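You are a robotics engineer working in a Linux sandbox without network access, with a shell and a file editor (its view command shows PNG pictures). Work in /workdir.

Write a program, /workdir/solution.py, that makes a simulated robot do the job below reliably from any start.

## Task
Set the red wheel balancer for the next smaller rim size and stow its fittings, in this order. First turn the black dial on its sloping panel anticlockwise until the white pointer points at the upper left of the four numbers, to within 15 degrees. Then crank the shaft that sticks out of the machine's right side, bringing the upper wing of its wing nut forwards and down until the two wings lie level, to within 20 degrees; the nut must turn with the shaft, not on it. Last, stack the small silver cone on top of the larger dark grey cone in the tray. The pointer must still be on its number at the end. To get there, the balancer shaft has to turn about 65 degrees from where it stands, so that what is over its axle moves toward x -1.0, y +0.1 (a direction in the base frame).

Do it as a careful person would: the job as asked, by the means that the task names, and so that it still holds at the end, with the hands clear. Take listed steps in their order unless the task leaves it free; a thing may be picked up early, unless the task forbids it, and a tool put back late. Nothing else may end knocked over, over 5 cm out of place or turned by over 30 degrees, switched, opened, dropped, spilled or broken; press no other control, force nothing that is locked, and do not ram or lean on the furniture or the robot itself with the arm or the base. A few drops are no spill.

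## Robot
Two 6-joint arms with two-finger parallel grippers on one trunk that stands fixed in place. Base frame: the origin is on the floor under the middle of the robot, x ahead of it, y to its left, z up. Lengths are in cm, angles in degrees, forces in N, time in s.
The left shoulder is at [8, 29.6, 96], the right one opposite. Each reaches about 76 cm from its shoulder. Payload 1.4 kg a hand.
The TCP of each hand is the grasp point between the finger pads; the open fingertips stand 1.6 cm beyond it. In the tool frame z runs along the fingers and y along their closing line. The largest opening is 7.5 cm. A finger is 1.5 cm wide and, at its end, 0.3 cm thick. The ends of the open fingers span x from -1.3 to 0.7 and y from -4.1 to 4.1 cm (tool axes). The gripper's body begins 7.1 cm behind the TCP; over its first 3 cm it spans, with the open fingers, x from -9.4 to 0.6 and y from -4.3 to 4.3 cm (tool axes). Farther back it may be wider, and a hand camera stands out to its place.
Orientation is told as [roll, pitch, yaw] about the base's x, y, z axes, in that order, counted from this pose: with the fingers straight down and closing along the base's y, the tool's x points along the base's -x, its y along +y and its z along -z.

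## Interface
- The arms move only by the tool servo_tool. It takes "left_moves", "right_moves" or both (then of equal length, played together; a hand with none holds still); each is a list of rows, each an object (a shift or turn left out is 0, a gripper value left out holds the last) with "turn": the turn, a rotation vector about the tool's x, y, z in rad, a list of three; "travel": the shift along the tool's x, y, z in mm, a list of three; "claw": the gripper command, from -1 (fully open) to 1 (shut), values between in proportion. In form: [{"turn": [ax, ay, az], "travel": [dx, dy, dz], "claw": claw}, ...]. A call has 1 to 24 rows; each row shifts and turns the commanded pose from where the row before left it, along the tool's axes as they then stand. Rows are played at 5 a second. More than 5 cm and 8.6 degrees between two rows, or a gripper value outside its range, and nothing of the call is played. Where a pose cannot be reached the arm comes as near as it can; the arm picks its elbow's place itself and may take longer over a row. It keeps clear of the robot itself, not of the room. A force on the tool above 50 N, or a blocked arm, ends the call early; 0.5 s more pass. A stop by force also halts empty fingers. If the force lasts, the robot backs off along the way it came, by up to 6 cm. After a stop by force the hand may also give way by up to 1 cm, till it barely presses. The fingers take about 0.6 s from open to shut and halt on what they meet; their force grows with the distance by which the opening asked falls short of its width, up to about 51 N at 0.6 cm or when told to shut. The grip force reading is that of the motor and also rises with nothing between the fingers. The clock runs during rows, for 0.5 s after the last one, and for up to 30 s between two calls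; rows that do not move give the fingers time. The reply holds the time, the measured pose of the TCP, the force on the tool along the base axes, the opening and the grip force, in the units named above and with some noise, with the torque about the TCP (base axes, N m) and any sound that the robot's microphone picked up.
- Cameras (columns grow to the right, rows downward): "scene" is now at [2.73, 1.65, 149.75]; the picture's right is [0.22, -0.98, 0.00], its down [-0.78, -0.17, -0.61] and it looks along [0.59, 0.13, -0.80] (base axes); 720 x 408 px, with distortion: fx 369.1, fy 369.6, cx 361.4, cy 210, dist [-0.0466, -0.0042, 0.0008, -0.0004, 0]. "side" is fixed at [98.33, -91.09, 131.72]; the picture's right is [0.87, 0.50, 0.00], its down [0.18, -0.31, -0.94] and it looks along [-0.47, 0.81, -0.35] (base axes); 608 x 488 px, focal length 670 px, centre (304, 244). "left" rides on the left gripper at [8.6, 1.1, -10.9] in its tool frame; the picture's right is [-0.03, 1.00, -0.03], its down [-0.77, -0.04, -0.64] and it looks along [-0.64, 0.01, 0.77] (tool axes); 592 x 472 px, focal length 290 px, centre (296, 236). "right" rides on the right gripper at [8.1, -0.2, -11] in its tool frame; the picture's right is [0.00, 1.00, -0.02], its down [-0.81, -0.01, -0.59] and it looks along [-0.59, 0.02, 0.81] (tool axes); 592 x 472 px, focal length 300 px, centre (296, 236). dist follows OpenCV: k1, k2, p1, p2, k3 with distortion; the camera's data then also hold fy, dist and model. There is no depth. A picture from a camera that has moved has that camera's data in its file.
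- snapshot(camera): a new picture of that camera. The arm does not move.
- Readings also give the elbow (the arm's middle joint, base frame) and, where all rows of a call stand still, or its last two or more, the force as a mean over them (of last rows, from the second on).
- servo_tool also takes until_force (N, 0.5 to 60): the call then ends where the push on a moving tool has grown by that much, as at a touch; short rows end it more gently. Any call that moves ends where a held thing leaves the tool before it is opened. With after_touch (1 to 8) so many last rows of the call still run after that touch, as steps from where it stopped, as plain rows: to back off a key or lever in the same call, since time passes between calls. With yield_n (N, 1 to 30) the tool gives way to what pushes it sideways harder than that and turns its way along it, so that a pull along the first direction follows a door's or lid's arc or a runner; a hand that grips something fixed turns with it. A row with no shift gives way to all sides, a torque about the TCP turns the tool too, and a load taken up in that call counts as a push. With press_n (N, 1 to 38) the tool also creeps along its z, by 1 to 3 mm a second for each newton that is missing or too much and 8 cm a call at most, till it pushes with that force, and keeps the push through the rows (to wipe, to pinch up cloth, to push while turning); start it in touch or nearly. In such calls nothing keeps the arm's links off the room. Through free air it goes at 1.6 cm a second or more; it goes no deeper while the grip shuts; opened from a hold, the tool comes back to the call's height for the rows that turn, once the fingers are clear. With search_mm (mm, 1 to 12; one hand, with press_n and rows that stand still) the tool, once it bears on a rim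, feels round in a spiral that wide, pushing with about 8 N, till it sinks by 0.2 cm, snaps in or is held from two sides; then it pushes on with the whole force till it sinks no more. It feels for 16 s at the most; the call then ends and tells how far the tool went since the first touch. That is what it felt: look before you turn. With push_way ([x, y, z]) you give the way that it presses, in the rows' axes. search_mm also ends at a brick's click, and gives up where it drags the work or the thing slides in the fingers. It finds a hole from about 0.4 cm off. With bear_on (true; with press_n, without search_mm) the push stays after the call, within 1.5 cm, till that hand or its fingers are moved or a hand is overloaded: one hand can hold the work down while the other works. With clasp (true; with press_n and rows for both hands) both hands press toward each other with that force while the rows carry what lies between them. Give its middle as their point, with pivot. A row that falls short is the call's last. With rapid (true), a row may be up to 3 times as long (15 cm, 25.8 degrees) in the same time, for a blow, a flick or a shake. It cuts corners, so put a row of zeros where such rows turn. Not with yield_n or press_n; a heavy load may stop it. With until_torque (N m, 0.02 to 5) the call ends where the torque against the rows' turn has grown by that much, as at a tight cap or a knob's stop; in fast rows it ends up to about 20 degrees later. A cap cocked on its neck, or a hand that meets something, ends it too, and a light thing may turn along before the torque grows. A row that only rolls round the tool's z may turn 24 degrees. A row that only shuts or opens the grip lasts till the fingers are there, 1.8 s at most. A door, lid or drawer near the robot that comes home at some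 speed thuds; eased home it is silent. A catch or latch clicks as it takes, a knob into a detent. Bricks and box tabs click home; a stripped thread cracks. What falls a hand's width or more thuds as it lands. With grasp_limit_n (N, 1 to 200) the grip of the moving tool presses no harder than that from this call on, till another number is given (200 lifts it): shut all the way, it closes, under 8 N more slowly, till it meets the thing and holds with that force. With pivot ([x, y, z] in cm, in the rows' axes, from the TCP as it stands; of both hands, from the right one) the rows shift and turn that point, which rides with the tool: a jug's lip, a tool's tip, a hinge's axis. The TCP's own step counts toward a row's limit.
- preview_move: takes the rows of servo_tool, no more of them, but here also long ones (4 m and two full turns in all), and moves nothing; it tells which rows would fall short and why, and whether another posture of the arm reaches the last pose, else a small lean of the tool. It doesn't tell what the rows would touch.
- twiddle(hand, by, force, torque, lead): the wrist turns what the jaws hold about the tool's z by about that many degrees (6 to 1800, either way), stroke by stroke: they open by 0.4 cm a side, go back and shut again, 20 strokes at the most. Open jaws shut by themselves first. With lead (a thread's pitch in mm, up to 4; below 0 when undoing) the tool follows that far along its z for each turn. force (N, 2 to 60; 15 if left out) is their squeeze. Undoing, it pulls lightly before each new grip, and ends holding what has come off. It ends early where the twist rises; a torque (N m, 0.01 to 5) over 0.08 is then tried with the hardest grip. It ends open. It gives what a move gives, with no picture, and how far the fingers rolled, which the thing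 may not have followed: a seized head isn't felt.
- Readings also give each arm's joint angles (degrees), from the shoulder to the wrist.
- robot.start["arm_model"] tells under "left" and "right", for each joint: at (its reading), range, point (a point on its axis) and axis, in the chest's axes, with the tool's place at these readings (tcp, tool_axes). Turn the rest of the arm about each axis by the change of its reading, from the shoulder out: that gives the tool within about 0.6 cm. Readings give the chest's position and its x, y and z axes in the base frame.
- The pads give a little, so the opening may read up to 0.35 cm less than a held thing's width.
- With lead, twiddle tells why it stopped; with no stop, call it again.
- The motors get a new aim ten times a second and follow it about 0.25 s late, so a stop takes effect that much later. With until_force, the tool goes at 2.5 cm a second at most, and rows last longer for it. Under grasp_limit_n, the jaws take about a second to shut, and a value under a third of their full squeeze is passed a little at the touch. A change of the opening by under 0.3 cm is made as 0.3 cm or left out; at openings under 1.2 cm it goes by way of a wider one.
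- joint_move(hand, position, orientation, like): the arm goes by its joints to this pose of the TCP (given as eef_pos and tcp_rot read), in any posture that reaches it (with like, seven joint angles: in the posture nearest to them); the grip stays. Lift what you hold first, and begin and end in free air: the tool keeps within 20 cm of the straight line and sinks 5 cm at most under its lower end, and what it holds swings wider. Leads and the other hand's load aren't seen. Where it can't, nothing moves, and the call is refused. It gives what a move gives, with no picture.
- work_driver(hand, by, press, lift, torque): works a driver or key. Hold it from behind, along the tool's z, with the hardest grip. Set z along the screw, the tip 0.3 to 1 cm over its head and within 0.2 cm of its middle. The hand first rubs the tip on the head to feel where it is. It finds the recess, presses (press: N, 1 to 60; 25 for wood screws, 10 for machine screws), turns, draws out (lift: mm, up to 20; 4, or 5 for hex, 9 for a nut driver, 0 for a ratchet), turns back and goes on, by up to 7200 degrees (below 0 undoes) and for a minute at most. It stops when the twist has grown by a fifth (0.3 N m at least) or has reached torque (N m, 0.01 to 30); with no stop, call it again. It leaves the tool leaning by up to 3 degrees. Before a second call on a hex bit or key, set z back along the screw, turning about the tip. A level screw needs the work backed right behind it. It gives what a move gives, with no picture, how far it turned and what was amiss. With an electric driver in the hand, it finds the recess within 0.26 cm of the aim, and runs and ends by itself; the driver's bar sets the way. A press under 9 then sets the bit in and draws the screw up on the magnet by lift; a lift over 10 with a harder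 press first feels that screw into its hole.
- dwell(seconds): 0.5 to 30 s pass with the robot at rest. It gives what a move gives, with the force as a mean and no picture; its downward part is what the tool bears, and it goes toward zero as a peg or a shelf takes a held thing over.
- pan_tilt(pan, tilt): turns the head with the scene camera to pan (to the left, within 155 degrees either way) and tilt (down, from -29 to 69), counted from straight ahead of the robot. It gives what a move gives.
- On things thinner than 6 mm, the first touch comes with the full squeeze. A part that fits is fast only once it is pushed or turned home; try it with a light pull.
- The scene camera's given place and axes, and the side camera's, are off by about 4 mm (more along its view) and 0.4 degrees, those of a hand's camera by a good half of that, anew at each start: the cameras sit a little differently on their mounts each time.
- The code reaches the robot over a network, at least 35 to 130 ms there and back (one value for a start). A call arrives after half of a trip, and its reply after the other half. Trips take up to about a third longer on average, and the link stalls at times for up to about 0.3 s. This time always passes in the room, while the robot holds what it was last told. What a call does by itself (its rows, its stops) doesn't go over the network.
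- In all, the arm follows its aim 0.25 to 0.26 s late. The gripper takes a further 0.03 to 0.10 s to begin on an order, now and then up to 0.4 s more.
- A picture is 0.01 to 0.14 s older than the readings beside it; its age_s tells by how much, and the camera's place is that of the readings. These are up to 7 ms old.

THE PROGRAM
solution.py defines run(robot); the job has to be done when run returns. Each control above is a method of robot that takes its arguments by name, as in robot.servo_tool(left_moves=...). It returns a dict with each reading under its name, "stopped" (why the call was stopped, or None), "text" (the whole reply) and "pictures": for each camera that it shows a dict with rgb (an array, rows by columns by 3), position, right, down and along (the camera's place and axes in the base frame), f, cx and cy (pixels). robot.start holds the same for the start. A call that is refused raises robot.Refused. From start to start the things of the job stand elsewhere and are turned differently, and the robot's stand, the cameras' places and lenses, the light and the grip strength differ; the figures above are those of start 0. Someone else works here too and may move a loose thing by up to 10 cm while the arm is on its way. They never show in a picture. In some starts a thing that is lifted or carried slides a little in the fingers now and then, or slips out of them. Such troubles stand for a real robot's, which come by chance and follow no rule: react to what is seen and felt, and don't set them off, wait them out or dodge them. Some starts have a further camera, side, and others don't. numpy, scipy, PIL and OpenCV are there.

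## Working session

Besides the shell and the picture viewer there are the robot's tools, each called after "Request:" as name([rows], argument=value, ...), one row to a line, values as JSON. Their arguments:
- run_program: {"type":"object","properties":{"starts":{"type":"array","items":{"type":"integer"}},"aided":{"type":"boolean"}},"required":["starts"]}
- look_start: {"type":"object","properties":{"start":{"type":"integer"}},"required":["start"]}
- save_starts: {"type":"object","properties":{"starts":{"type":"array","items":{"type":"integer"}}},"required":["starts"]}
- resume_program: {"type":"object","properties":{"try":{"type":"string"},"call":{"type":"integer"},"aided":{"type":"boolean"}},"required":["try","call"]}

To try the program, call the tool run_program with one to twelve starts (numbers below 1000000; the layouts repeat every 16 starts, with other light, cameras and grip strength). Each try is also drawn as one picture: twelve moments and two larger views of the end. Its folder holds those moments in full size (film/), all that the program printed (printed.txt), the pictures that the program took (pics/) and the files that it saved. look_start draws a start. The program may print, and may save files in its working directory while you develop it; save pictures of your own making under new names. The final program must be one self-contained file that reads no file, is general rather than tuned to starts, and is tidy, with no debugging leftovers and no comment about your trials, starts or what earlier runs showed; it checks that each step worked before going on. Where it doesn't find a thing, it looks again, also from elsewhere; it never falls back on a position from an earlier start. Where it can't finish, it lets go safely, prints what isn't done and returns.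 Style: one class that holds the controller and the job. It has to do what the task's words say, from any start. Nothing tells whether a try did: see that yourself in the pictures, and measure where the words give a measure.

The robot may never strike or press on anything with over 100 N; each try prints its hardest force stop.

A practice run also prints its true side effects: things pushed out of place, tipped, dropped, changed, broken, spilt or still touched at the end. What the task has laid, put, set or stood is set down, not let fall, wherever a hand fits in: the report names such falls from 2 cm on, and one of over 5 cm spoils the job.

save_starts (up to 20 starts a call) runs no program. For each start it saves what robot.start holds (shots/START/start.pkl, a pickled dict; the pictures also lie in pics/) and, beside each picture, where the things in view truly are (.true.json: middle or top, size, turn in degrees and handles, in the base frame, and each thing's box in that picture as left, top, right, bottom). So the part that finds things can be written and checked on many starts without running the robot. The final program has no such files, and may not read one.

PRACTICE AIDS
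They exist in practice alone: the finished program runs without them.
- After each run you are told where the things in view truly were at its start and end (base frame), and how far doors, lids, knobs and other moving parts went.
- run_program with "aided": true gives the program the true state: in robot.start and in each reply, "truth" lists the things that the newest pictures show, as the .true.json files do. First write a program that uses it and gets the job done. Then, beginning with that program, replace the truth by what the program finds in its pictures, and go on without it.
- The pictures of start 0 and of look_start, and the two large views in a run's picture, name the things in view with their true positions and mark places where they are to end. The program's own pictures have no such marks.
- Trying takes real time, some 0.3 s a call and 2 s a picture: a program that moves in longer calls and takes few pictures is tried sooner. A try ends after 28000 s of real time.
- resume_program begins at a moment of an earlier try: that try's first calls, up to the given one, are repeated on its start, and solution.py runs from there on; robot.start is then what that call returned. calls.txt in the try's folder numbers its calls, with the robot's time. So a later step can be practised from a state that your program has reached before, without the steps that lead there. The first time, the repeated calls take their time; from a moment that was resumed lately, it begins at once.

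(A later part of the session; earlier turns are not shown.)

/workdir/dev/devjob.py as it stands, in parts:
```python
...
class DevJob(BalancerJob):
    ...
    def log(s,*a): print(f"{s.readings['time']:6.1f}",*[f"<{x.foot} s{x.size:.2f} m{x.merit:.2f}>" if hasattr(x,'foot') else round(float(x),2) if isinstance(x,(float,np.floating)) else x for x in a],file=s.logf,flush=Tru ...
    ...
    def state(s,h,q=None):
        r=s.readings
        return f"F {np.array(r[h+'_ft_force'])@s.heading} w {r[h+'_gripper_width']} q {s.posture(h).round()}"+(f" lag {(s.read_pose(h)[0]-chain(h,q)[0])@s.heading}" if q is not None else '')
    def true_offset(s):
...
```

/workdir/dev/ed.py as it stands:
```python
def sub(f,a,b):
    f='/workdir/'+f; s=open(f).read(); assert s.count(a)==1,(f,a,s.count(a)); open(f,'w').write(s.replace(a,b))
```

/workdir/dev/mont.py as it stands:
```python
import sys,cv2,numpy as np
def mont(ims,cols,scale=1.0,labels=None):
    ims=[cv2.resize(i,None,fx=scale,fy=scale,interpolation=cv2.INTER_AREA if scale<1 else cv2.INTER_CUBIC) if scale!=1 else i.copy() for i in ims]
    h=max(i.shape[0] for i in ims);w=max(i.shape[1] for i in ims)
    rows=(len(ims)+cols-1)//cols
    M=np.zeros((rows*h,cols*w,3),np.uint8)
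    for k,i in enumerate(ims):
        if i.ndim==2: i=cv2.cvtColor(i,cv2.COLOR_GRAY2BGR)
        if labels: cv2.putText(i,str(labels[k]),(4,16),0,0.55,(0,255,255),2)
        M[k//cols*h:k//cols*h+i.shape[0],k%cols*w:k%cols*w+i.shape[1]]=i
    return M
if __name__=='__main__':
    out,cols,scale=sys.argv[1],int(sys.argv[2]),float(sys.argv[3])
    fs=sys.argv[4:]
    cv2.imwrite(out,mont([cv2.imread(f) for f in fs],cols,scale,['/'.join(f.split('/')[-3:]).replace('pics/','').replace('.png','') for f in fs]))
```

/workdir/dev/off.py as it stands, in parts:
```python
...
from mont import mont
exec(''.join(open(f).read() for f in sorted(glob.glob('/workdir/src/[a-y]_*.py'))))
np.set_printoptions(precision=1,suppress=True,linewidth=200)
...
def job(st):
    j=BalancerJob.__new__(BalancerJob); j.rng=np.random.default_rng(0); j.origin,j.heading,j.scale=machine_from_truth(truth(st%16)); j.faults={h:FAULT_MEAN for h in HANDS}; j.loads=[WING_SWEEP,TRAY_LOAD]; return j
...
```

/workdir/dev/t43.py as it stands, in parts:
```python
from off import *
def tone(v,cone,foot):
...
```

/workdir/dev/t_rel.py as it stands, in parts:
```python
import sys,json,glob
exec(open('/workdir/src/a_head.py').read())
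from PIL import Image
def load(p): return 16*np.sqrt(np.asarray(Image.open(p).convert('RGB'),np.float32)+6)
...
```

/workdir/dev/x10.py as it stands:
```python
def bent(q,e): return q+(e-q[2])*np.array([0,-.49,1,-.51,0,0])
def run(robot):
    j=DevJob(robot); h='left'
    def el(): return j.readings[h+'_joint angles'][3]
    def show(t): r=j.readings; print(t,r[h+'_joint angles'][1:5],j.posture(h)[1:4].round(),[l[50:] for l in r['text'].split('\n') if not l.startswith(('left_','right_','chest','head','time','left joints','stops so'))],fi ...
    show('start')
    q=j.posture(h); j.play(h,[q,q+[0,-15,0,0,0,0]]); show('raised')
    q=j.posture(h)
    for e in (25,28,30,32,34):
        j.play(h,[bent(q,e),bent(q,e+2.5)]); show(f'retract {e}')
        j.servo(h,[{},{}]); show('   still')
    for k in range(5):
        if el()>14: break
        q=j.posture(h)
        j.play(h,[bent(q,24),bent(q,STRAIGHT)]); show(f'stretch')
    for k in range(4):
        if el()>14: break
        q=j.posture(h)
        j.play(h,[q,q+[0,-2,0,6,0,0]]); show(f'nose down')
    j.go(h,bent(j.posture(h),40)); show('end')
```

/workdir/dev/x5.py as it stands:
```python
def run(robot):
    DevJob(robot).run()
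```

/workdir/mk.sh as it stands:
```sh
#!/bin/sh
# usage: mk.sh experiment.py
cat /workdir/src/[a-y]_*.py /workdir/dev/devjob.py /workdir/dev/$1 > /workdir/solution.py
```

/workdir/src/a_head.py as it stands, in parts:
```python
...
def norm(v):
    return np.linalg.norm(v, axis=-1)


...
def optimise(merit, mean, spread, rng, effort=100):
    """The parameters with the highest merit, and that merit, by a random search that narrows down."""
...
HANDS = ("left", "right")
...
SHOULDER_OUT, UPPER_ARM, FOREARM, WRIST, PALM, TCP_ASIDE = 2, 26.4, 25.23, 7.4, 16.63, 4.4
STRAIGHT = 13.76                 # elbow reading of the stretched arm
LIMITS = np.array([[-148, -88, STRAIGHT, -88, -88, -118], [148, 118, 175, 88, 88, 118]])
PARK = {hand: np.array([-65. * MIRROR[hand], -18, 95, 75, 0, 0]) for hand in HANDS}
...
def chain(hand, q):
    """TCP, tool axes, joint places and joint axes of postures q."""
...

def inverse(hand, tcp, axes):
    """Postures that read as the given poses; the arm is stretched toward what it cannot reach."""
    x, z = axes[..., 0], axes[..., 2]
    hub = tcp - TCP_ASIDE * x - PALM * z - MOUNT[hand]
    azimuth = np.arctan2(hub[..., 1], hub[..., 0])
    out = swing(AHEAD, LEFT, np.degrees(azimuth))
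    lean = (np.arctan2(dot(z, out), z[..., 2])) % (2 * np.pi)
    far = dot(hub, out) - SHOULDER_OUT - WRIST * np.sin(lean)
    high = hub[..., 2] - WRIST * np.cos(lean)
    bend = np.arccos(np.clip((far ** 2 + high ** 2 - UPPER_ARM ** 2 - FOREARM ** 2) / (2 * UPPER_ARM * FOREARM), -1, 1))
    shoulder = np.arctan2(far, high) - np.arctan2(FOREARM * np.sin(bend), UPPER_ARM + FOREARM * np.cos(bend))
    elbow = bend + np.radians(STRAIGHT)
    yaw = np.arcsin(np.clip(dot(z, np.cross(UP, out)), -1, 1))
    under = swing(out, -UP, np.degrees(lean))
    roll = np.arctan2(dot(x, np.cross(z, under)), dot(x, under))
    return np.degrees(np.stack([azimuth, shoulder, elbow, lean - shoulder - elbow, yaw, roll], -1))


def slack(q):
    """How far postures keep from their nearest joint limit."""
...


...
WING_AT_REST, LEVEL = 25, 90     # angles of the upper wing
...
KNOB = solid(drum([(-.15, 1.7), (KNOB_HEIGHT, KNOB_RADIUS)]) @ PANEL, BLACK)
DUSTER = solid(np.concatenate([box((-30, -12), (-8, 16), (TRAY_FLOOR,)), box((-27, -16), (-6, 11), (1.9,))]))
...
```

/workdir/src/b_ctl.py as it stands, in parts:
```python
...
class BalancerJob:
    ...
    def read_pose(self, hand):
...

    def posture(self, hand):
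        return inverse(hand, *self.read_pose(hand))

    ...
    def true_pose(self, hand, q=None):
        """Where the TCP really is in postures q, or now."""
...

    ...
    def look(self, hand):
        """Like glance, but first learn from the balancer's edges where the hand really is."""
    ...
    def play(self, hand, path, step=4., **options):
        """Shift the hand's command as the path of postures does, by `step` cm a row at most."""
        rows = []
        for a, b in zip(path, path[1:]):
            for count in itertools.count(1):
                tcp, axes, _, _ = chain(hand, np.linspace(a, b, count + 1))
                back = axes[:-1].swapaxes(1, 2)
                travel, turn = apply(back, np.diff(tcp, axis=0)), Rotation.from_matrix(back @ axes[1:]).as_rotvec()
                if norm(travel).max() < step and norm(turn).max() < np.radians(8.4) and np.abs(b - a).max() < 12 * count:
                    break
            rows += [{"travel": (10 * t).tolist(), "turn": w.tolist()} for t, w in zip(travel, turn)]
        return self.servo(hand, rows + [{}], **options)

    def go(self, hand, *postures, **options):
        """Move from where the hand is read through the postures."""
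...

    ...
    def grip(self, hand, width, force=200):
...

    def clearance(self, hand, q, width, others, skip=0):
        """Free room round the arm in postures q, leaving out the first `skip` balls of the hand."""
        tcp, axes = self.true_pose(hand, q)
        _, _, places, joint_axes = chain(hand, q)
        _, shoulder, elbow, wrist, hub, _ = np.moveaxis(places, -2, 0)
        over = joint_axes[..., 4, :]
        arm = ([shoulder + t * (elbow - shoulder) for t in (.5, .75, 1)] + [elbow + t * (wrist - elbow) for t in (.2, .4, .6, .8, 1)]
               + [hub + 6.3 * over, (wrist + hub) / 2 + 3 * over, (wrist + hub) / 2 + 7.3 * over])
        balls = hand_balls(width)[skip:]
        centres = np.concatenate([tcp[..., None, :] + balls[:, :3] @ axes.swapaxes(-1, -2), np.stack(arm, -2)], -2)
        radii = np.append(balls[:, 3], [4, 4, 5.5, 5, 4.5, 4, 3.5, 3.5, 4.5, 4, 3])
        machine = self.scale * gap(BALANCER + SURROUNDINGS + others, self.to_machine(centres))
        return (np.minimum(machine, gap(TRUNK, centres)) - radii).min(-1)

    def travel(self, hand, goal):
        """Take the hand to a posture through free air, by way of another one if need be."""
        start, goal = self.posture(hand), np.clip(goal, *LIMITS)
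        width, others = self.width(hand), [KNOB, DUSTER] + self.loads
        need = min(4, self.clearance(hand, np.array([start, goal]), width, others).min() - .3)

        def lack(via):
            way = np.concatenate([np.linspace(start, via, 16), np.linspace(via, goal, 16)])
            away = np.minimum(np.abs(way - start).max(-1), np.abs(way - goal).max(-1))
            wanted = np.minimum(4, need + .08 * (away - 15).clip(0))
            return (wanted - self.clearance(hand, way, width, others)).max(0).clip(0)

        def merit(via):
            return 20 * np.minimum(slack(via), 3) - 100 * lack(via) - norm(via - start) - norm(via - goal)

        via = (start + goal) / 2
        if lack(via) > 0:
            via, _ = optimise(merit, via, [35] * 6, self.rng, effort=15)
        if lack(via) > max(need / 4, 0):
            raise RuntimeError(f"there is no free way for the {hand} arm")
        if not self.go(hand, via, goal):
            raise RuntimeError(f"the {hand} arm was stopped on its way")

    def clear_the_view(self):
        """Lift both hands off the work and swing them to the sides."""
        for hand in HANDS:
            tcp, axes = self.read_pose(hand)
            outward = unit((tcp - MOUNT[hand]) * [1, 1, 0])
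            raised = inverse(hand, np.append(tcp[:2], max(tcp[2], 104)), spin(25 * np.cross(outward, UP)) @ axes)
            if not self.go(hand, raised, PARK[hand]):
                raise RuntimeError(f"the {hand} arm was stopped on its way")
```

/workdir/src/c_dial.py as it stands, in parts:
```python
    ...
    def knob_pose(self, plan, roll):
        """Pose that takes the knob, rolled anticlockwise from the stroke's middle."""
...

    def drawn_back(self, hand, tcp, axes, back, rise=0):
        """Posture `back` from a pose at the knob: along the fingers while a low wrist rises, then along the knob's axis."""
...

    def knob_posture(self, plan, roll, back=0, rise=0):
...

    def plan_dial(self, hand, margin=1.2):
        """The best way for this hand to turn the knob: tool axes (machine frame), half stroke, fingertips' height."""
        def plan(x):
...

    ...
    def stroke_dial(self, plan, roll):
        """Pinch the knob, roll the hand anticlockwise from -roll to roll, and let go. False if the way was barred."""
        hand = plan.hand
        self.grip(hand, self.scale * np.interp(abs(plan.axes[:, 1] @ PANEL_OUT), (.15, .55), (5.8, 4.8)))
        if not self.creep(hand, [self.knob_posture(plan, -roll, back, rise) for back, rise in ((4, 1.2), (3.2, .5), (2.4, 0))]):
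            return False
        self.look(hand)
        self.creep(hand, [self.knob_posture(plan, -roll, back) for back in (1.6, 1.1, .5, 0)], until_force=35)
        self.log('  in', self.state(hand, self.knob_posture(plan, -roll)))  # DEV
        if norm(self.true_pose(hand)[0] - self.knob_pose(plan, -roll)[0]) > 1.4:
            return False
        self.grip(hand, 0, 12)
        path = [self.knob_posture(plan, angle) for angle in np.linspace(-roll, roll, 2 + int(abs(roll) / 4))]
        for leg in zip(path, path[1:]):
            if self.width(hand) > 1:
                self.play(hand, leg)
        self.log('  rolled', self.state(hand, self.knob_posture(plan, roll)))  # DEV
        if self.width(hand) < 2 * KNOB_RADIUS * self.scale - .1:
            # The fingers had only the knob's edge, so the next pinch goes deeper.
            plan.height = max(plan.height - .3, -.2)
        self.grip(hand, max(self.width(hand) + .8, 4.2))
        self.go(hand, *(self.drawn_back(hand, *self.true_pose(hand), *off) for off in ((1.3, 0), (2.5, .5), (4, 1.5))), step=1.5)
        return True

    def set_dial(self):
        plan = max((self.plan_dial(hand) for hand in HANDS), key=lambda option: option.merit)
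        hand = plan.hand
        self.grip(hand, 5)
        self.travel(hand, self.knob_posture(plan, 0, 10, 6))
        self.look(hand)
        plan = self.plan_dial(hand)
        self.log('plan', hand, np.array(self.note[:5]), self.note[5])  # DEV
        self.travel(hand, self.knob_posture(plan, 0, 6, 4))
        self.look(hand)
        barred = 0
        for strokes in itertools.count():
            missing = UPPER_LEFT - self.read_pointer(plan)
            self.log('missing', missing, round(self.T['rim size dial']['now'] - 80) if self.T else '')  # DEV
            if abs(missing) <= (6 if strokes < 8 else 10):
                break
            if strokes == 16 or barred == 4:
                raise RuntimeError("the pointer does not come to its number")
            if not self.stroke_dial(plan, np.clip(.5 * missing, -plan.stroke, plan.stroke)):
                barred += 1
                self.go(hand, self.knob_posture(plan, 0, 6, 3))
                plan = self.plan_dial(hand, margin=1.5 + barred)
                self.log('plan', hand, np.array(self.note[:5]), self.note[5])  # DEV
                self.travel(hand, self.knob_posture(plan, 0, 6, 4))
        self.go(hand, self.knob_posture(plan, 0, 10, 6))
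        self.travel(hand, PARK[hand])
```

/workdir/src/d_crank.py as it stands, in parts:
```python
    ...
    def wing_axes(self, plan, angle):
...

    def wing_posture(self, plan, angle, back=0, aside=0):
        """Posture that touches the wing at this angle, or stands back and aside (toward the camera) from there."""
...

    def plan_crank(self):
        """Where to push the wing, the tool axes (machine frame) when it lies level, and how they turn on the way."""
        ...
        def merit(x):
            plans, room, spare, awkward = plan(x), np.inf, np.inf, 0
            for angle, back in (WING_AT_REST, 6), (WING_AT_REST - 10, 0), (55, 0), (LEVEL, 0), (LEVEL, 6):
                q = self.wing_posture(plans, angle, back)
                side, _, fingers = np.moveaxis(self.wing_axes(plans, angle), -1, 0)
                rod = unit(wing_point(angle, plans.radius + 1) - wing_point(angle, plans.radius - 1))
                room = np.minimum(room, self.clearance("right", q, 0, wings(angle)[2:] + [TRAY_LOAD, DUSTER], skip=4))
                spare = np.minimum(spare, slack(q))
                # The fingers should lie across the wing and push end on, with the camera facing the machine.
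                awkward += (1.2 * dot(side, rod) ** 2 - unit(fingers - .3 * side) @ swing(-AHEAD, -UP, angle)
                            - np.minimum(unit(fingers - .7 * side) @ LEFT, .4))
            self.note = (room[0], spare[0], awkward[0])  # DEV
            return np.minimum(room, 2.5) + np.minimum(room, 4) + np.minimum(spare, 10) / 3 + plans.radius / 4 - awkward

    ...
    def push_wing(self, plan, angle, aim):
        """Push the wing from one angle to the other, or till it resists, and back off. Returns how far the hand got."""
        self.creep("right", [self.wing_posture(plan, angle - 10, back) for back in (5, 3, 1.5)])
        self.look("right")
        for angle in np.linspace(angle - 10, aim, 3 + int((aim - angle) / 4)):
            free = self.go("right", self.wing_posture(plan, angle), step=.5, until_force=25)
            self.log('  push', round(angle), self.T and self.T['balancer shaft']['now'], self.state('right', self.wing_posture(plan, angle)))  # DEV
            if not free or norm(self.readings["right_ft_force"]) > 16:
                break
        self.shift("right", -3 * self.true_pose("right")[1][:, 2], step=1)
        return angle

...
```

```bash
cd /workdir/dev && cp -r ../src src_bak2 && python3 - <<'EOF'
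from ed import sub
sub('src/a_head.py','''STRAIGHT = 13.76                 # elbow reading of the stretched arm
LIMITS = np.array([[-148, -88, STRAIGHT, -88,''','''STRAIGHT, NEARLY_STRAIGHT = 13.76, 24    # elbow readings: the stretched arm, and the most that is asked of it
ELBOW_LAG = np.array([0, 0, 4.5, 0, 0, 0])       # how far a stretching elbow trails its command
FOLD = np.array([0, -.49, 1, -.51, 0, 0])        # bends the elbow and keeps the hand's direction
LIMITS = np.array([[-148, -88, 18, -88,''')
sub('src/a_head.py','def inverse(hand, tcp, axes):','def inverse(hand, tcp, axes, least_elbow=NEARLY_STRAIGHT):')
sub('src/a_head.py','''(2 * UPPER_ARM * FOREARM), -1, 1))
''','''(2 * UPPER_ARM * FOREARM), -1, 1))
    bend = np.maximum(bend, np.radians(least_elbow - STRAIGHT))
''')
sub('src/b_ctl.py','return inverse(hand, *self.read_pose(hand))','return inverse(hand, *self.read_pose(hand), STRAIGHT)')
sub('src/b_ctl.py','chain(hand, np.linspace(a, b, count + 1))','chain(hand, np.linspace(a, b, count + 1) - ELBOW_LAG)')
sub('src/b_ctl.py','''    def clearance(self''','''    def free_elbow(self, hand):
        """An elbow that was pressed past straight cannot draw the hand back. Stretched, it comes round as the wrist bends."""
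        for _ in range(7):
            if self.readings[hand + "_joint angles"][3] > STRAIGHT:
                return
            self.log('  FLIPPED', self.readings[hand + "_joint angles"], self.state(hand))  # DEV
            q = self.posture(hand)
            q += (STRAIGHT + ELBOW_LAG[2] - q[2]) * FOLD
            self.play(hand, [q + 14 * FOLD, q])
            self.play(hand, [q, q + [0, -2.5, 0, 6, 0, 0]])
        raise RuntimeError(f"the {hand} elbow stays overstretched")

    def clearance(self''')
s=open('../src/b_ctl.py').read()
a=s[s.index('    def travel(self'):s.index('    def clear_the_view')]
b='''    def find_way(self, hand, goal):
        """A posture by way of which the hand gets to its goal through free air."""
        start, width, others = self.posture(hand), self.width(hand), [KNOB, DUSTER] + self.loads
        need = min(4, self.clearance(hand, np.array([start, goal]), width, others).min() - .3)

        def lack(via):
            way = np.concatenate([np.linspace(start, via, 16), np.linspace(via, goal, 16)])
            away = np.minimum(np.abs(way - start).max(-1), np.abs(way - goal).max(-1))
            wanted = np.minimum(4, need + .08 * (away - 15).clip(0))
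            return (wanted - self.clearance(hand, way, width, others)).max(0).clip(0)

        def merit(via):
            return 20 * np.minimum(slack(via), 3) - 100 * lack(via) - norm(via - start) - norm(via - goal)

        via = (start + goal) / 2
        if lack(via) > 0:
            via, _ = optimise(merit, via, [35] * 6, self.rng, effort=15)
        if lack(via) > max(need / 4, 0):
            raise RuntimeError(f"there is no free way for the {hand} arm")
        return via

    def travel(self, hand, goal):
        """Take the hand to a posture. A pose out of reach ends a move early; the hand then goes on from there."""
        goal = np.clip(goal, *LIMITS)
        for _ in range(3):
            self.free_elbow(hand)
            if not self.go(hand, self.find_way(hand, goal), goal):
                break
            if norm(self.read_pose(hand)[0] - chain(hand, goal)[0]) < 4:
                return
            self.log('  NOT ARRIVED', self.posture(hand), goal)  # DEV
        raise RuntimeError(f"the {hand} arm was stopped on its way")

'''
open('../src/b_ctl.py','w').write(s.replace(a,b))
sub('src/c_dial.py','''        self.grip(hand, max(self.width(hand) + .8, 4.2))
        self.go(hand, *(self.drawn_back(hand, *self.true_pose(hand), *off) for off in ((1.3, 0), (2.5, .5), (4, 1.5))), step=1.5)
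        return True
''','''        self.grip(hand, max(self.width(hand) + .8, 4.2))
        return True

    def leave_knob(self, hand):
        pose = self.true_pose(hand)
        for back, rise in ((1.3, 0), (2.5, .5), (4, 1.5)):
            self.free_elbow(hand)
            self.go(hand, self.drawn_back(hand, *pose, back, rise), step=.8)
''')
sub('src/c_dial.py','''            if not self.stroke_dial(plan, np.clip(.5 * missing, -plan.stroke, plan.stroke)):
                barred += 1
                self.go(hand, self.knob_posture(plan, 0, 6, 3))
''','''            free = self.stroke_dial(plan, np.clip(.5 * missing, -plan.stroke, plan.stroke))
            self.leave_knob(hand)
            if not free:
                barred += 1
                self.go(hand, self.knob_posture(plan, 0, 6, 3))
''')
sub('dev/devjob.py',"q {s.posture(h).round()}\"","q {s.posture(h).round()} el {r[h+'_joint angles'][3]}\"")
EOF
cat > t44.py <<'EOF'
from off import *
for st,dx in ((7,0),(7,.7),(7,1.4),(11,0),(11,1.4),(9,1.4),(5,.3),(5,1.4),(6,.7),(6,1.4),(2,.7)):
  for h in HANDS if st==7 else HANDS[:1]:
    j=job(st); j.origin=j.origin+[dx,0,0]; p=j.plan_dial(h)
    print(st,dx,h,round(p.merit,1),np.array(j.note[:5]),j.note[5].round(),j.knob_posture(p,p.stroke)[2].round(),'short',max(norm(j.true_pose(h,j.knob_posture(p,r))[0]-j.knob_pose(p,r)[0]) for r in (-p.stroke,p.stroke)).round(2))
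EOF
python3 t44.py; sed 's#/workdir/src/#/workdir/dev/src_bak2/#' off.py > off_old.py; echo OLD; sed 's/from off /from off_old /' t44.py > /tmp/t44.py; PYTHONPATH=. python3 /tmp/t44.py
```

```text
7 0 left -1.3 [ 1.2 -2.2 11.  -3.  39.4] [-25.  80.  24.  -8. -16. 100.] 24.0 short 0.39
7 0 right -2.0 [  1.2  -2.   11.  -19.2 -45.8] [ 28.  77.  26.  -2. -20. -87.] 39.0 short 0.0
7 0.7 left -5.1 [ 1.2 -2.  11.   2.9 36.6] [-25.  80.  24.  -4. -12. 107.] 24.0 short 1.28
7 0.7 right -3.3 [  0.9  -1.8  11.  -20.6 -47. ] [ 27.  77.  26.  -2. -16. -89.] 39.0 short 0.0
7 1.4 left -8.6 [ 1.1 -2.2 11.   2.9 37. ] [-25.  80.  24.  -5. -12. 106.] 24.0 short 1.97
7 1.4 right -4.9 [  0.5  -1.4  11.  -23.4 -47.5] [ 25.  77.  26.  -2. -10. -89.] 38.0 short 0.0
11 0 left 6.7 [  2.6   0.2  11.   -2.  -30. ] [ -2.  72.  26.   7.   8. -79.] 37.0 short 0.0
11 1.4 left 3.5 [  1.8  -1.3  11.   -4.3 -36.4] [ -2.  75.  26.  -2.   9. -76.] 35.0 short 0.0
9 1.4 left 2.8 [ 1.2 -0.6 11.  10.2 31.7] [-22.  90.  24.  -9. -16. 109.] 24.0 short 0.19
5 0.3 left 6.2 [  2.3  -0.2  11.   -1.1 -31.9] [-19.  77.  26.   2.  13. -78.] 35.0 short 0.0
5 1.4 left 3.1 [  1.8  -1.4  11.   -4.8 -38.3] [-18.  79.  26.  -8.  12. -70.] 33.0 short 0.0
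6 0.7 left 6.4 [  2.4  -0.1  11.   -2.7 -30.6] [-10.  74.  26.   6.   7. -80.] 37.0 short 0.0
6 1.4 left 5.0 [  2.1  -0.7  11.   -5.1 -33.8] [-10.  75.  26.   1.   8. -76.] 36.0 short 0.0
2 0.7 left 7.7 [  3.2   1.1  11.   -4.3 -26.2] [  4.  69.  27.  14.   1. -76.] 39.0 short 0.0
OLDTraceback (most recent call last):
  File "/tmp/t44.py", line 1, in <module>
    from off_old import *
  File "/workdir/dev/off_old.py", line 3, in <module>
    from lib import machine_from_truth
  File "/workdir/dev/lib.py", line 1, in <module>
    import numpy as np, json, pickle, cv2
ModuleNotFoundError: No module named 'cv2'
```

```bash
cd /workdir/dev && python3 - <<'EOF'
from ed import sub
sub('src/a_head.py','''ELBOW_LAG = np.array([0, 0, 4.5, 0, 0, 0])       # how far a stretching elbow trails its command
FOLD = np.array([0, -.49, 1, -.51, 0, 0])        # bends the elbow and keeps the hand's direction
''','''ELBOW_LAG = 4.5                  # how far a stretching elbow trails its command
FOLD = np.array([0, -.49, 1, -.51, 0, 0])    # bends the elbow and keeps the hand's direction
''')
sub('src/b_ctl.py','''            for count in itertools.count(1):
                tcp, axes, _, _ = chain(hand, np.linspace(a, b, count + 1) - ELBOW_LAG)
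''','''            lag = ELBOW_LAG * FOLD * (max(a[2], b[2]) < 47)      # it matters only near full stretch
            for count in itertools.count(1):
                tcp, axes, _, _ = chain(hand, np.linspace(a, b, count + 1) - lag)
''')
sub('src/b_ctl.py','STRAIGHT + ELBOW_LAG[2] - q[2]','STRAIGHT + ELBOW_LAG - q[2]')
EOF
cp /tmp/t44.py t44o.py; python3 t44o.py; cd ..; python3 - <<'EOF'
import pickle,glob
for r in ('039_start54',):
    d=pickle.load(open(sorted(glob.glob(f'/workdir/runs/{r}/v*.pkl'))[0],'rb')); o,h,s=d['mach']
    open('/workdir/dev/x10.py','w').write(f'''def run(robot):
    j=DevJob(robot); h='left'; j.origin,j.heading,j.scale=np.array({o.tolist()}),np.array({h.tolist()}),{s}
    j.sightings={{h:[] for h in HANDS}}; j.look(h); j.leave_knob(h); j.log(j.state(h)); j.travel(h,PARK[h]); j.log(j.state(h))
''')
EOF
./mk.sh x10.py
```

```text
7 0 left -0.7 [ 1.1 -2.7 11.  -4.5 41.9] [-25.  79.  28. -14. -14.  95.] 22.0 short 0.0
7 0 right -2.0 [  1.2  -2.1  11.  -18.9 -45.9] [ 28.  77.  25.  -1. -21. -87.] 37.0 short 0.0
7 0.7 left -6.7 [ 1.2 -1.5 11.   2.2 34.4] [-25.  84.  14.   4. -14. 108.] 14.0 short 1.43
7 0.7 right -3.2 [  0.9  -1.8  11.  -21.  -46. ] [ 27.  79.  22.   1. -16. -88.] 38.0 short 0.0
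7 1.4 left -10.2 [ 1.1 -1.7 11.   3.8 34.9] [-25.  84.  14.   3. -11. 107.] 14.0 short 2.0
7 1.4 right -4.7 [  0.7  -1.6  11.  -22.1 -47.7] [ 25.  79.  22.  -0. -12. -89.] 36.0 short 0.0
11 0 left 6.8 [  2.6   0.3  11.   -1.4 -28.9] [ -2.  74.  22.  11.  10. -83.] 35.0 short 0.0
11 1.4 left 4.0 [  2.2  -1.   11.   -6.9 -36.2] [ -2.  77.  22.  -0.   7. -69.] 33.0 short 0.0
9 1.4 left 3.2 [ 1.1 -0.8 11.   9.6 32.5] [-22.  90.  24. -10. -16. 108.] 21.0 short 0.0
5 0.3 left 6.4 [  2.4  -0.   11.   -0.1 -30.9] [-19.  78.  22.   5.  13. -81.] 33.0 short 0.0
5 1.4 left 3.7 [  1.8  -1.2  11.   -3.1 -37.1] [-18.  81.  22.  -4.  12. -72.] 31.0 short 0.0
6 0.7 left 6.5 [  2.5   0.1  11.   -2.9 -29.6] [-10.  75.  22.   9.   9. -82.] 34.0 short 0.0
6 1.4 left 5.4 [  2.2  -0.5  11.   -5.4 -33. ] [-10.  77.  22.   4.   8. -76.] 34.0 short 0.0
2 0.7 left 7.7 [  3.2   1.2  11.   -4.5 -26. ] [  4.  70.  25.  15.   1. -75.] 38.0 short 0.0
```

Request:
resume_program(try="runs/039_start54", call=29)

```text
start 54: the program ran to its end; ended at 71 s after 16 calls; force stops 0; side effects: none; picture: runs/048_start54/film.png
truly, at the start (base frame, cm): rim size dial middle [81.3, 14.8, 95.6], turned to 160.0 degrees (shut 0.0, open 240.0); balancer shaft middle [51.7, -18.6, 72.6], turned to 25.0 degrees (shut 0.0, open 360.0); centring cone middle [47.5, 25.5, 89.5], turned -96.0 degrees; centring cone middle [48.3, 13.6, 89.7], turned -93.0 degrees; wheel weight middle [37.5, 29.5, 88.2], turned -73.0 degrees; wheel weight middle [40.0, 43.0, 88.2], turned -90.0 degrees; balancer wing nut middle [50.6, -29.1, 72.6], turned to 0.0 degrees (shut 0.0, open 180.0); spanner middle [47.6, 48.6, 88.2], turned 82.0 degrees; wheel weight middle [35.3, 15.2, 88.2], turned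 -70.0 degrees; wheel weight middle [39.7, 60.1, 88.2], turned -96.0 degrees; weights bag middle [65.0, 44.1, 89.1]; crumpled duster middle [61.7, 21.0, 91.1], its own corners [[51.2, 31.7, 87.9], [53.1, 9.7, 87.9], [71.6, 11.8, 89.2], [69.0, 32.8, 87.9]], 48% lying open
truly, at the end (base frame, cm): rim size dial middle [81.3, 14.8, 95.6], turned to 136.7 degrees (shut 0.0, open 240.0); balancer shaft middle [51.7, -18.6, 72.6], turned to 25.0 degrees (shut 0.0, open 360.0); centring cone middle [47.5, 25.5, 89.5], turned -96.0 degrees; centring cone middle [48.3, 13.6, 89.7], turned -93.0 degrees; wheel weight middle [39.7, 60.1, 88.2], turned -96.0 degrees; wheel weight middle [40.0, 43.0, 88.2], turned -90.0 degrees; wheel weight middle [37.5, 29.5, 88.2], turned -73.0 degrees; spanner middle [47.6, 48.6, 88.2], turned 82.0 degrees
truly, parts that move: rim size dial turns from 0 (shut) to 240 (open) degrees: 160 at the start, 136.7 to 160 on the way, 136.7 at the end; balancer shaft turns from 0 (shut) to 360 (open) degrees: 25 at the start, 25 to 25 on the way, 25 at the end; balancer wing nut turns from 0 (shut) to 180 (open) degrees: 0 at the start, 0 to 0 on the way, 0 at the end; balancer start button slides from 0 (shut) to 6 (open) mm: -0 at the start, -0 to -0 on the way, -0 at the end; balancer calibrate button slides from 0 (shut) to 6 (open) mm: -0 at the start, -0 to -0 on the way, -0 at the end
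```

```bash
cd /workdir && cat runs/048_start54/log.txt | cut -c1-230 | head -90
```

```text
  50.1 look left True (200, 0.68) err [-0.8  0.3  0.4 -2.2  0.4  1.1] moved [-0.6  0.3  2.3]
  50.1   FLIPPED [9.4, 83.6, 0.0, 7.2, 21.4, 95.0, 98.9] F [ 0.4 -0.3  0.4] w 4.9 q [ -9.  77.  21.  14.   5. -99.] el 7.2
  53.3   FLIPPED [9.5, 84.7, 0.0, 5.4, 23.2, 95.7, 100.4] F [28.5 -2.7  7.2] w 4.9 q [  -9.   77.   21.   15.    6. -100.] el 5.4
  55.4   FLIPPED [9.5, 78.8, 0.0, 11.6, 27.9, 96.1, 100.4] F [-2.2  0.6 -4.2] w 4.9 q [ -10.   76.   17.   25.    6. -100.] el 11.6
  56.1   >> left hand out of reach, approached as far as the arm can: row 1 (row 1: the arm is stretched; short by 0.5 cm and 0.0 degrees)
  57.1   FLIPPED [9.5, 75.1, 0.0, 13.3, 33.7, 96.2, 100.3] F [-0.3  0.3 -2.6] w 4.9 q [ -10.   75.   14.   33.    6. -100.] el 13.3
  57.8   >> left hand out of reach, approached as far as the arm can: row 1 (row 1: the arm is stretched; short by 0.3 cm and 0.0 degrees)
  63.8 F [ 8.7 -0.6  1. ] w 4.9 q [-10.  63.  35.  17.   5. -99.] el 35.3
  71.2 F [1.5 1.4 2.1] w 4.9 q [ 66. -17.  94.  75.  -1.   1.] el 93.9
```

```bash
cd /workdir && grep -E "push|wing|plan \[|STOP|>>" runs/039_start61/log.txt | cut -c1-150; grep -h release runs/039*/log.txt; grep -E "push|wing [0-9]|STOP|>>" runs/039_start52/log.txt | cut -c1-70
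```

```text
  95.1 plan [ 4.9 10.9 -5.6] 9.49
wing (array([25.3,  0.9,  3. ]), 55, np.float64(0.64))
  98.5 wing 25.33 (25.0, -0.0)
 104.9   push 15 27.7 F [ 0.3 -0.2  1.7] w 0.0 q [  11.   82.   17.   82.    2. -107.] lag [-0.1  0.1  0.3]
 106.1   push 20 28.3 F [ 3.7  1.3 -3.1] w 0.0 q [  11.   76.   34.   72.    2. -107.] lag [-0.6 -0.2 -1.7]
 107.5   push 24 28.3 F [ 5.   0.9 -2. ] w 0.0 q [  11.   68.   46.   64.    1. -107.] lag [0.1 0.3 0.2]
 108.9   push 28 28.3 F [ 8.2  1.9 -2.6] w 0.0 q [  11.   65.   54.   59.    1. -106.] lag [0.  0.  0.1]
 110.1   push 33 28.4 F [ 9.8  1.4 -0.8] w 0.0 q [  11.   63.   59.   55.    1. -106.] lag [ 0.2 -0.   0.1]
 111.3   push 37 29.1 F [11.3  1.2 -1.4] w 0.0 q [  11.   60.   65.   50.    1. -106.] lag [0.6 0.  0.5]
 112.9   push 41 37.9 F [ 6.5  0.2 -1.7] w 0.0 q [  11.   59.   70.   47.    0. -105.] lag [-0.2 -0.1 -0.1]
 114.1   push 46 41.4 F [ 5.7  0.9 -1.2] w 0.0 q [  11.   57.   74.   43.    0. -105.] lag [-0.1 -0.1 -0.1]
 115.3   push 50 44.4 F [ 5.7  1.4 -2. ] w 0.0 q [  12.   56.   78.   40.   -0. -105.] lag [ 0.  -0.1  0.1]
 116.5   push 54 49.0 F [ 4.6 -0.6 -1.2] w 0.0 q [  12.   55.   81.   37.   -0. -105.] lag [-0.1 -0.1 -0. ]
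 117.7   push 59 52.7 F [ 4.5 -1.1 -0.9] w 0.0 q [  12.   55.   85.   33.   -0. -104.] lag [-0.  -0.1  0. ]
 118.9   push 63 56.3 F [ 4.4 -1.  -1.9] w 0.0 q [  12.   54.   87.   30.   -0. -104.] lag [ 0.  -0.1  0. ]
 120.1   push 67 60.4 F [ 5.7 -0.9 -1.4] w 0.0 q [  12.   54.   89.   27.   -1. -104.] lag [-0. -0.  0.]
 121.2   push 72 64.0 F [ 4.8 -0.2 -0.7] w 0.0 q [  12.   54.   91.   24.   -1. -104.] lag [0.1 0.  0.1]
 122.5   push 76 66.6 F [ 6. -0. -2.] w 0.0 q [  12.   54.   93.   21.   -1. -103.] lag [0.2 0.  0.3]
 123.8   push 80 70.2 F [2.  0.5 0.7] w 0.0 q [  13.   54.   95.   18.   -2. -103.] lag [0.2 0.1 0.3]
 125.2   push 85 73.4 F [-2.6 -1.6  3.3] w 0.0 q [  13.   55.   96.   16.   -2. -103.] lag [0.2 0.1 0.4]
 126.6   push 89 80.8 F [ 0.5 -1.   1.6] w 0.0 q [  13.   56.   97.   13.   -2. -103.] lag [-0.   0.1 -0.1]
wing (array([88. , -3. ,  2.9]), 49, np.float64(0.34))
 130.6 wing 88.02 (81.8, 2.6)
 213.2 release True -0.14 (array([-0.1, -0.1,  0. ]), 0) [-0.1 -0.   3. ]
 180.2 release True -0.08 (array([  1.8, -11.6,   3.8]), 0) [-12.    0.9  -5.3]
 237.6 release False -0.07 (array([-0.4,  0.1, -0. ]), 0) [-0.1  0.   2.4]
 190.9 release False 0.18 (array([ 0.1, -0.1,  0.1]), 0) [ 0.1 -0.1  2.4]
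 218.3 release True 0.05 (array([-0.3, -0.5, -0. ]), 1) [0.  0.1 2.4]
 190.2 release False 0.07 (array([0. , 0. , 0.1]), 0) [-0.   0.1  2.3]
 136.9 wing 24.97 (25.0, 0.0)
 142.1   push 15 25.0 F [0.1 0.5 1.3] w 0.07 q [ -12.   22.  129.   60
 143.3   push 19 25.0 F [ 3.2 -0.4 -1.2] w 0.07 q [ -11.   22.  130.  
 144.2   push 23 25.0 F [ 3. -1. -1.] w 0.07 q [ -10.   20.  132.   57
 145.4   push 27 27.7 F [ 2.7 -0.  -1.6] w 0.07 q [-10.  20. 133.  56.
 146.6   push 31 31.7 F [ 2.2 -1.7  0. ] w 0.07 q [ -9.  20. 134.  55.
 147.7   push 36 37.6 F [ 3.  -0.2 -1.9] w 0.07 q [ -8.  19. 135.  53.
 148.7   push 40 39.3 F [ 3.7 -1.2  0.3] w 0.07 q [ -8.  19. 137.  52.
 149.8   push 44 39.3 F [ 4.3 -0.8  4.6] w 0.07 q [ -7.  18. 137.  51.
 151.2   push 48 39.3 F [ 8.5 -1.3  9.9] w 0.07 q [ -6.  18. 138.  50.
 152.6   push 52 39.4 F [11.4 -3.4 17.7] w 0.1 q [ -5.  18. 139.  49. 
 156.1 wing 40.32 (39.3, 0.0)
 161.3   push 30 39.3 F [ 1.3 -0.3  1.3] w 0.07 q [ -9.  19. 134.  55.
 162.4   push 35 39.3 F [ 0.9 -1.2  0.4] w 0.07 q [ -8.  19. 135.  54.
 163.4   push 39 39.3 F [2.2 0.7 1.1] w 0.07 q [ -8.  19. 136.  53.  1
 164.5   push 43 39.3 F [ 3.8 -0.4  2. ] w 0.07 q [ -7.  19. 137.  51.
 165.9   push 47 39.3 F [ 6.2 -1.   5.8] w 0.07 q [ -6.  18. 138.  49.
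 167.3   push 51 39.4 F [ 9.  -2.4 13.1] w 0.07 q [ -5.  18. 139.  49.
 170.8 wing 39.86 (39.3, 0.0)
 175.8   push 30 39.3 F [ 0.4 -0.9  1.8] w 0.07 q [ -9.  19. 134.  56.
 176.9   push 34 39.3 F [ 0.4 -1.4  0.7] w 0.07 q [ -8.  19. 135.  54.
 177.9   push 38 39.3 F [ 3.2  0.8 -0.3] w 0.07 q [ -8.  19. 136.  53.
 179.1   push 43 39.3 F [ 4.9 -1.   1.4] w 0.07 q [ -7.  19. 137.  51.
 180.2   push 47 39.3 F [ 6.1 -0.9  5. ] w 0.07 q [ -6.  18. 138.  49.
 181.6   push 51 39.4 F [ 8.9 -0.9 12.9] w 0.07 q [ -5.  18. 139.  49.
 183.1   push 55 39.5 F [10.7 -2.  25.5] w 0.1 q [ -4.  18. 139.  48. 
 186.7 wing 40.32 (39.3, 0.0)
```

```bash
cd /workdir/dev && python3 - <<'EOF'
from ed import sub
sub('src/d_crank.py',"self.T and self.T['balancer shaft']['now'], self.state","self.T and (self.T['balancer shaft']['now'], self.T['balancer wing nut']['now']), self.state")
EOF
cat > t45.py <<'EOF'
from off import *
for st in range(16):
    j=job(st); p=j.plan_crank()
    print(st,np.array(j.note),round(float(p.radius),1),j.wing_posture(p,15).round(),j.wing_posture(p,15,5)[2].round(),j.wing_posture(p,90).round(),j.wing_axes(p,25)[:,2],j.wing_axes(p,90)[:,2])
EOF
python3 t45.py
```

```text
0 [ 4.5 10.5 -6.3] 9.5 [  13.   59.   72.   75.    4. -107.] 58.0 [ 16.  42. 134.  -2.   4. -94.] [-0.4 -0.  -0.9] [ 0.1  0.1 -1. ]
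1 [ 4.2 10.7 -6. ] 9.5 [  12.   63.   56.   76.   -0. -108.] 42.0 [  14.   46.  120.    6.   -0. -100.] [-0.2 -0.  -1. ] [ 0.1  0.  -1. ]
2 [ 4.1 10.4 -5.7] 9.5 [  13.   51.   57.   72.   11. -107.] 44.0 [ 23.  39. 105.  29.  -7. -98.] [-0.   0.1 -1. ] [ 0.1 -0.1 -1. ]
3 [ 1.4 10.4 -6.4] 7.0 [ -9.  35. 117.  68.  18. -83.] 107.0 [ 10.  24. 147.  28.  13. -72.] [-0.7 -0.1 -0.8] [-0.4 -0.1 -0.9]
4 [ 1.5 11.6 -6.1] 7.0 [-23.  32. 121.  67.  23. -98.] 110.0 [  4.  24. 147.  27.  10. -77.] [-0.7  0.1 -0.7] [-0.3 -0.1 -0.9]
5 [ 4.  10.1 -5.1] 9.5 [ -17.   51.   66.   70.   13. -103.] 55.0 [ -13.   43.  107.   31.   -1. -108.] [-0.1  0.2 -1. ] [-0. -0. -1.]
6 [ 4.1 10.5 -5.8] 9.5 [   0.   44.   73.   70.    6. -108.] 62.0 [   3.   36.  114.   32.    2. -103.] [-0.1  0.1 -1. ] [-0.  0. -1.]
7 [ 2.6 11.  -6.2] 9.0 [  5.  28. 115.  68.  23. -73.] 105.0 [ 25.  25. 141.  28.  19. -63.] [-0.6 -0.1 -0.8] [-0.4 -0.1 -0.9]
8 [ 1.6  9.9 -6. ] 7.7 [ -3.  26. 121.  67.  18. -78.] 111.0 [ 14.  23. 145.  32.  18. -73.] [-0.6 -0.1 -0.8] [-0.4 -0.1 -0.9]
9 [ 3.6 18.1 -6.5] 9.5 [ 18.  67.  89.  69.  58. -77.] 80.0 [ 55.  53. 109.  20.   7. -23.] [-0.9 -0.1 -0.5] [-0.1 -0.1 -1. ]
10 [ 4.  10.9 -5.9] 9.5 [  15.   77.   34.   77.   11. -107.] 24.0 [ 24.  59.  98.  17.  -5. -99.] [-0.2  0.1 -1. ] [ 0.1 -0.1 -1. ]
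11 [ 4.3 11.4 -5.2] 9.5 [   7.   64.   35.   77.    3. -107.] 24.0 [   9.   43.  101.   21.   -4. -106.] [ 0.1  0.  -1. ] [ 0.2 -0.1 -1. ]
12 [ 4.2 10.5 -5.5] 9.5 [   0.   54.   59.   76.   -6. -106.] 44.0 [   1.   33.  129.    1.   -6. -108.] [-0.1 -0.1 -1. ] [ 0.3 -0.1 -1. ]
13 [ 4.1 12.1 -5.6] 9.5 [  10.   75.   30.   75.    7. -108.] 24.0 [  16.   58.   90.   23.   -5. -105.] [-0.   0.1 -1. ] [ 0.1 -0.1 -1. ]
14 [ 2.   9.9 -4.6] 8.4 [-99.  31. 120.  64.  19.  69.] 110.0 [-111.   65.  108.   65.   19.   14.] [-0.1  0.7 -0.7] [-0.1  0.9 -0.5]
15 [ 4.1 10.3 -6.4] 9.5 [   5.   62.   66.   78.   -1. -108.] 51.0 [  13.   45.  141.  -19.  -10. -100.] [-0.4 -0.1 -0.9] [ 0.3 -0.1 -1. ]
```

```bash
cd /workdir/dev && python3 - <<'EOF'
from ed import sub
sub('src/d_crank.py',"in (WING_AT_REST, 6), (WING_AT_REST - 10, 0)","in (WING_AT_REST - 10, 5), (WING_AT_REST - 10, 0)")
sub('src/d_crank.py',"spare = np.minimum(spare, slack(q))","spare = np.minimum(spare, np.minimum(slack(q), (q[..., 2] - NEARLY_STRAIGHT) / 1.5))")
EOF
python3 t45.py; cd ..; ./mk.sh x5.py
```

```text
0 [ 4.1 11.  -6.1] 9.5 [  14.   52.   83.   64.    1. -104.] 74.0 [ 21.  43. 132.   2.  -4. -95.] [-0.3 -0.1 -1. ] [ 0.1 -0.  -1. ]
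1 [ 4.2 10.  -5.8] 9.5 [   8.   58.   66.   67.   10. -106.] 56.0 [  19.   46.  125.   -5.  -10. -100.] [-0.2  0.1 -1. ] [ 0.3 -0.1 -1. ]
2 [ 4.2 10.5 -5.4] 9.5 [  12.   48.   63.   67.   12. -107.] 54.0 [ 21.  39. 104.  30.  -2. -90.] [-0.   0.2 -1. ] [ 0.1  0.  -1. ]
3 [ 1.4 14.1 -6.2] 7.1 [ -3.  27. 123.  63.  12. -82.] 113.0 [  9.  24. 147.  28.  14. -75.] [-0.5 -0.1 -0.8] [-0.4 -0.1 -0.9]
4 [ 1.6 11.9 -6. ] 7.5 [-13.  29. 121.  64.  13. -82.] 111.0 [  1.  26. 146.  30.  13. -84.] [-0.6 -0.1 -0.8] [-0.4 -0.1 -0.9]
5 [ 4.2  9.9 -4.9] 9.5 [ -15.   49.   69.   67.    8. -107.] 59.0 [ -14.   38.  117.   18.    1. -107.] [-0.1  0.1 -1. ] [ 0.1 -0.  -1. ]
6 [ 4.7 11.6 -5.6] 9.5 [  -2.   43.   76.   67.   10. -107.] 66.0 [  10.   29.  134.    3.  -10. -107.] [-0.1  0.1 -1. ] [ 0.3 -0.1 -1. ]
7 [ 2.7 16.7 -6.2] 8.5 [  4.  19. 124.  59.  24. -83.] 115.0 [ 25.  24. 142.  26.  17. -58.] [-0.5  0.  -0.9] [-0.4 -0.1 -0.9]
8 [ 1.6 15.1 -6.1] 7.0 [-10.  22. 128.  61.  25. -85.] 118.0 [ 15.  21. 146.  29.  15. -63.] [-0.6  0.1 -0.8] [-0.4 -0.1 -0.9]
9 [ 3.5 35.8 -6.4] 9.5 [ 28.  45. 109.  40.  38. -54.] 104.0 [ 56.  53. 108.  22.   6. -21.] [-0.6 -0.1 -0.8] [-0.1 -0.1 -1. ]
10 [ 4.  10.1 -5.7] 9.5 [  19.   70.   48.   67.    2. -107.] 39.0 [ 22.  60.  95.  21.  -2. -99.] [-0.1  0.  -1. ] [ 0.1 -0.  -1. ]
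11 [ 4.5 10.  -4.9] 9.5 [   3.   58.   48.   67.   13. -107.] 39.0 [   8.   53.   78.   47.    1. -101.] [ 0.1  0.2 -1. ] [ 0.  0. -1.]
12 [ 4.4 10.4 -5.2] 9.5 [  -1.   48.   69.   67.   -2. -108.] 59.0 [  -4.   47.   95.   47.    4. -107.] [-0.1 -0.  -1. ] [-0.2  0.1 -1. ]
13 [ 4.2 10.  -5.2] 9.5 [  12.   67.   47.   63.    1. -108.] 42.0 [  13.   59.   87.   28.    3. -101.] [ 0.  0. -1.] [ 0.1  0.1 -1. ]
14 [ 2.  10.1 -4.2] 7.4 [-101.   39.  117.   66.   24.   62.] 107.0 [-113.   66.  108.   64.   22.   27.] [-0.   0.8 -0.7] [-0.   0.9 -0.5]
15 [ 4.4 10.9 -6. ] 9.5 [   3.   55.   78.   67.    3. -107.] 68.0 [   6.   43.  134.   -5.    2. -101.] [-0.3  0.  -1. ] [ 0.1  0.1 -1. ]
```

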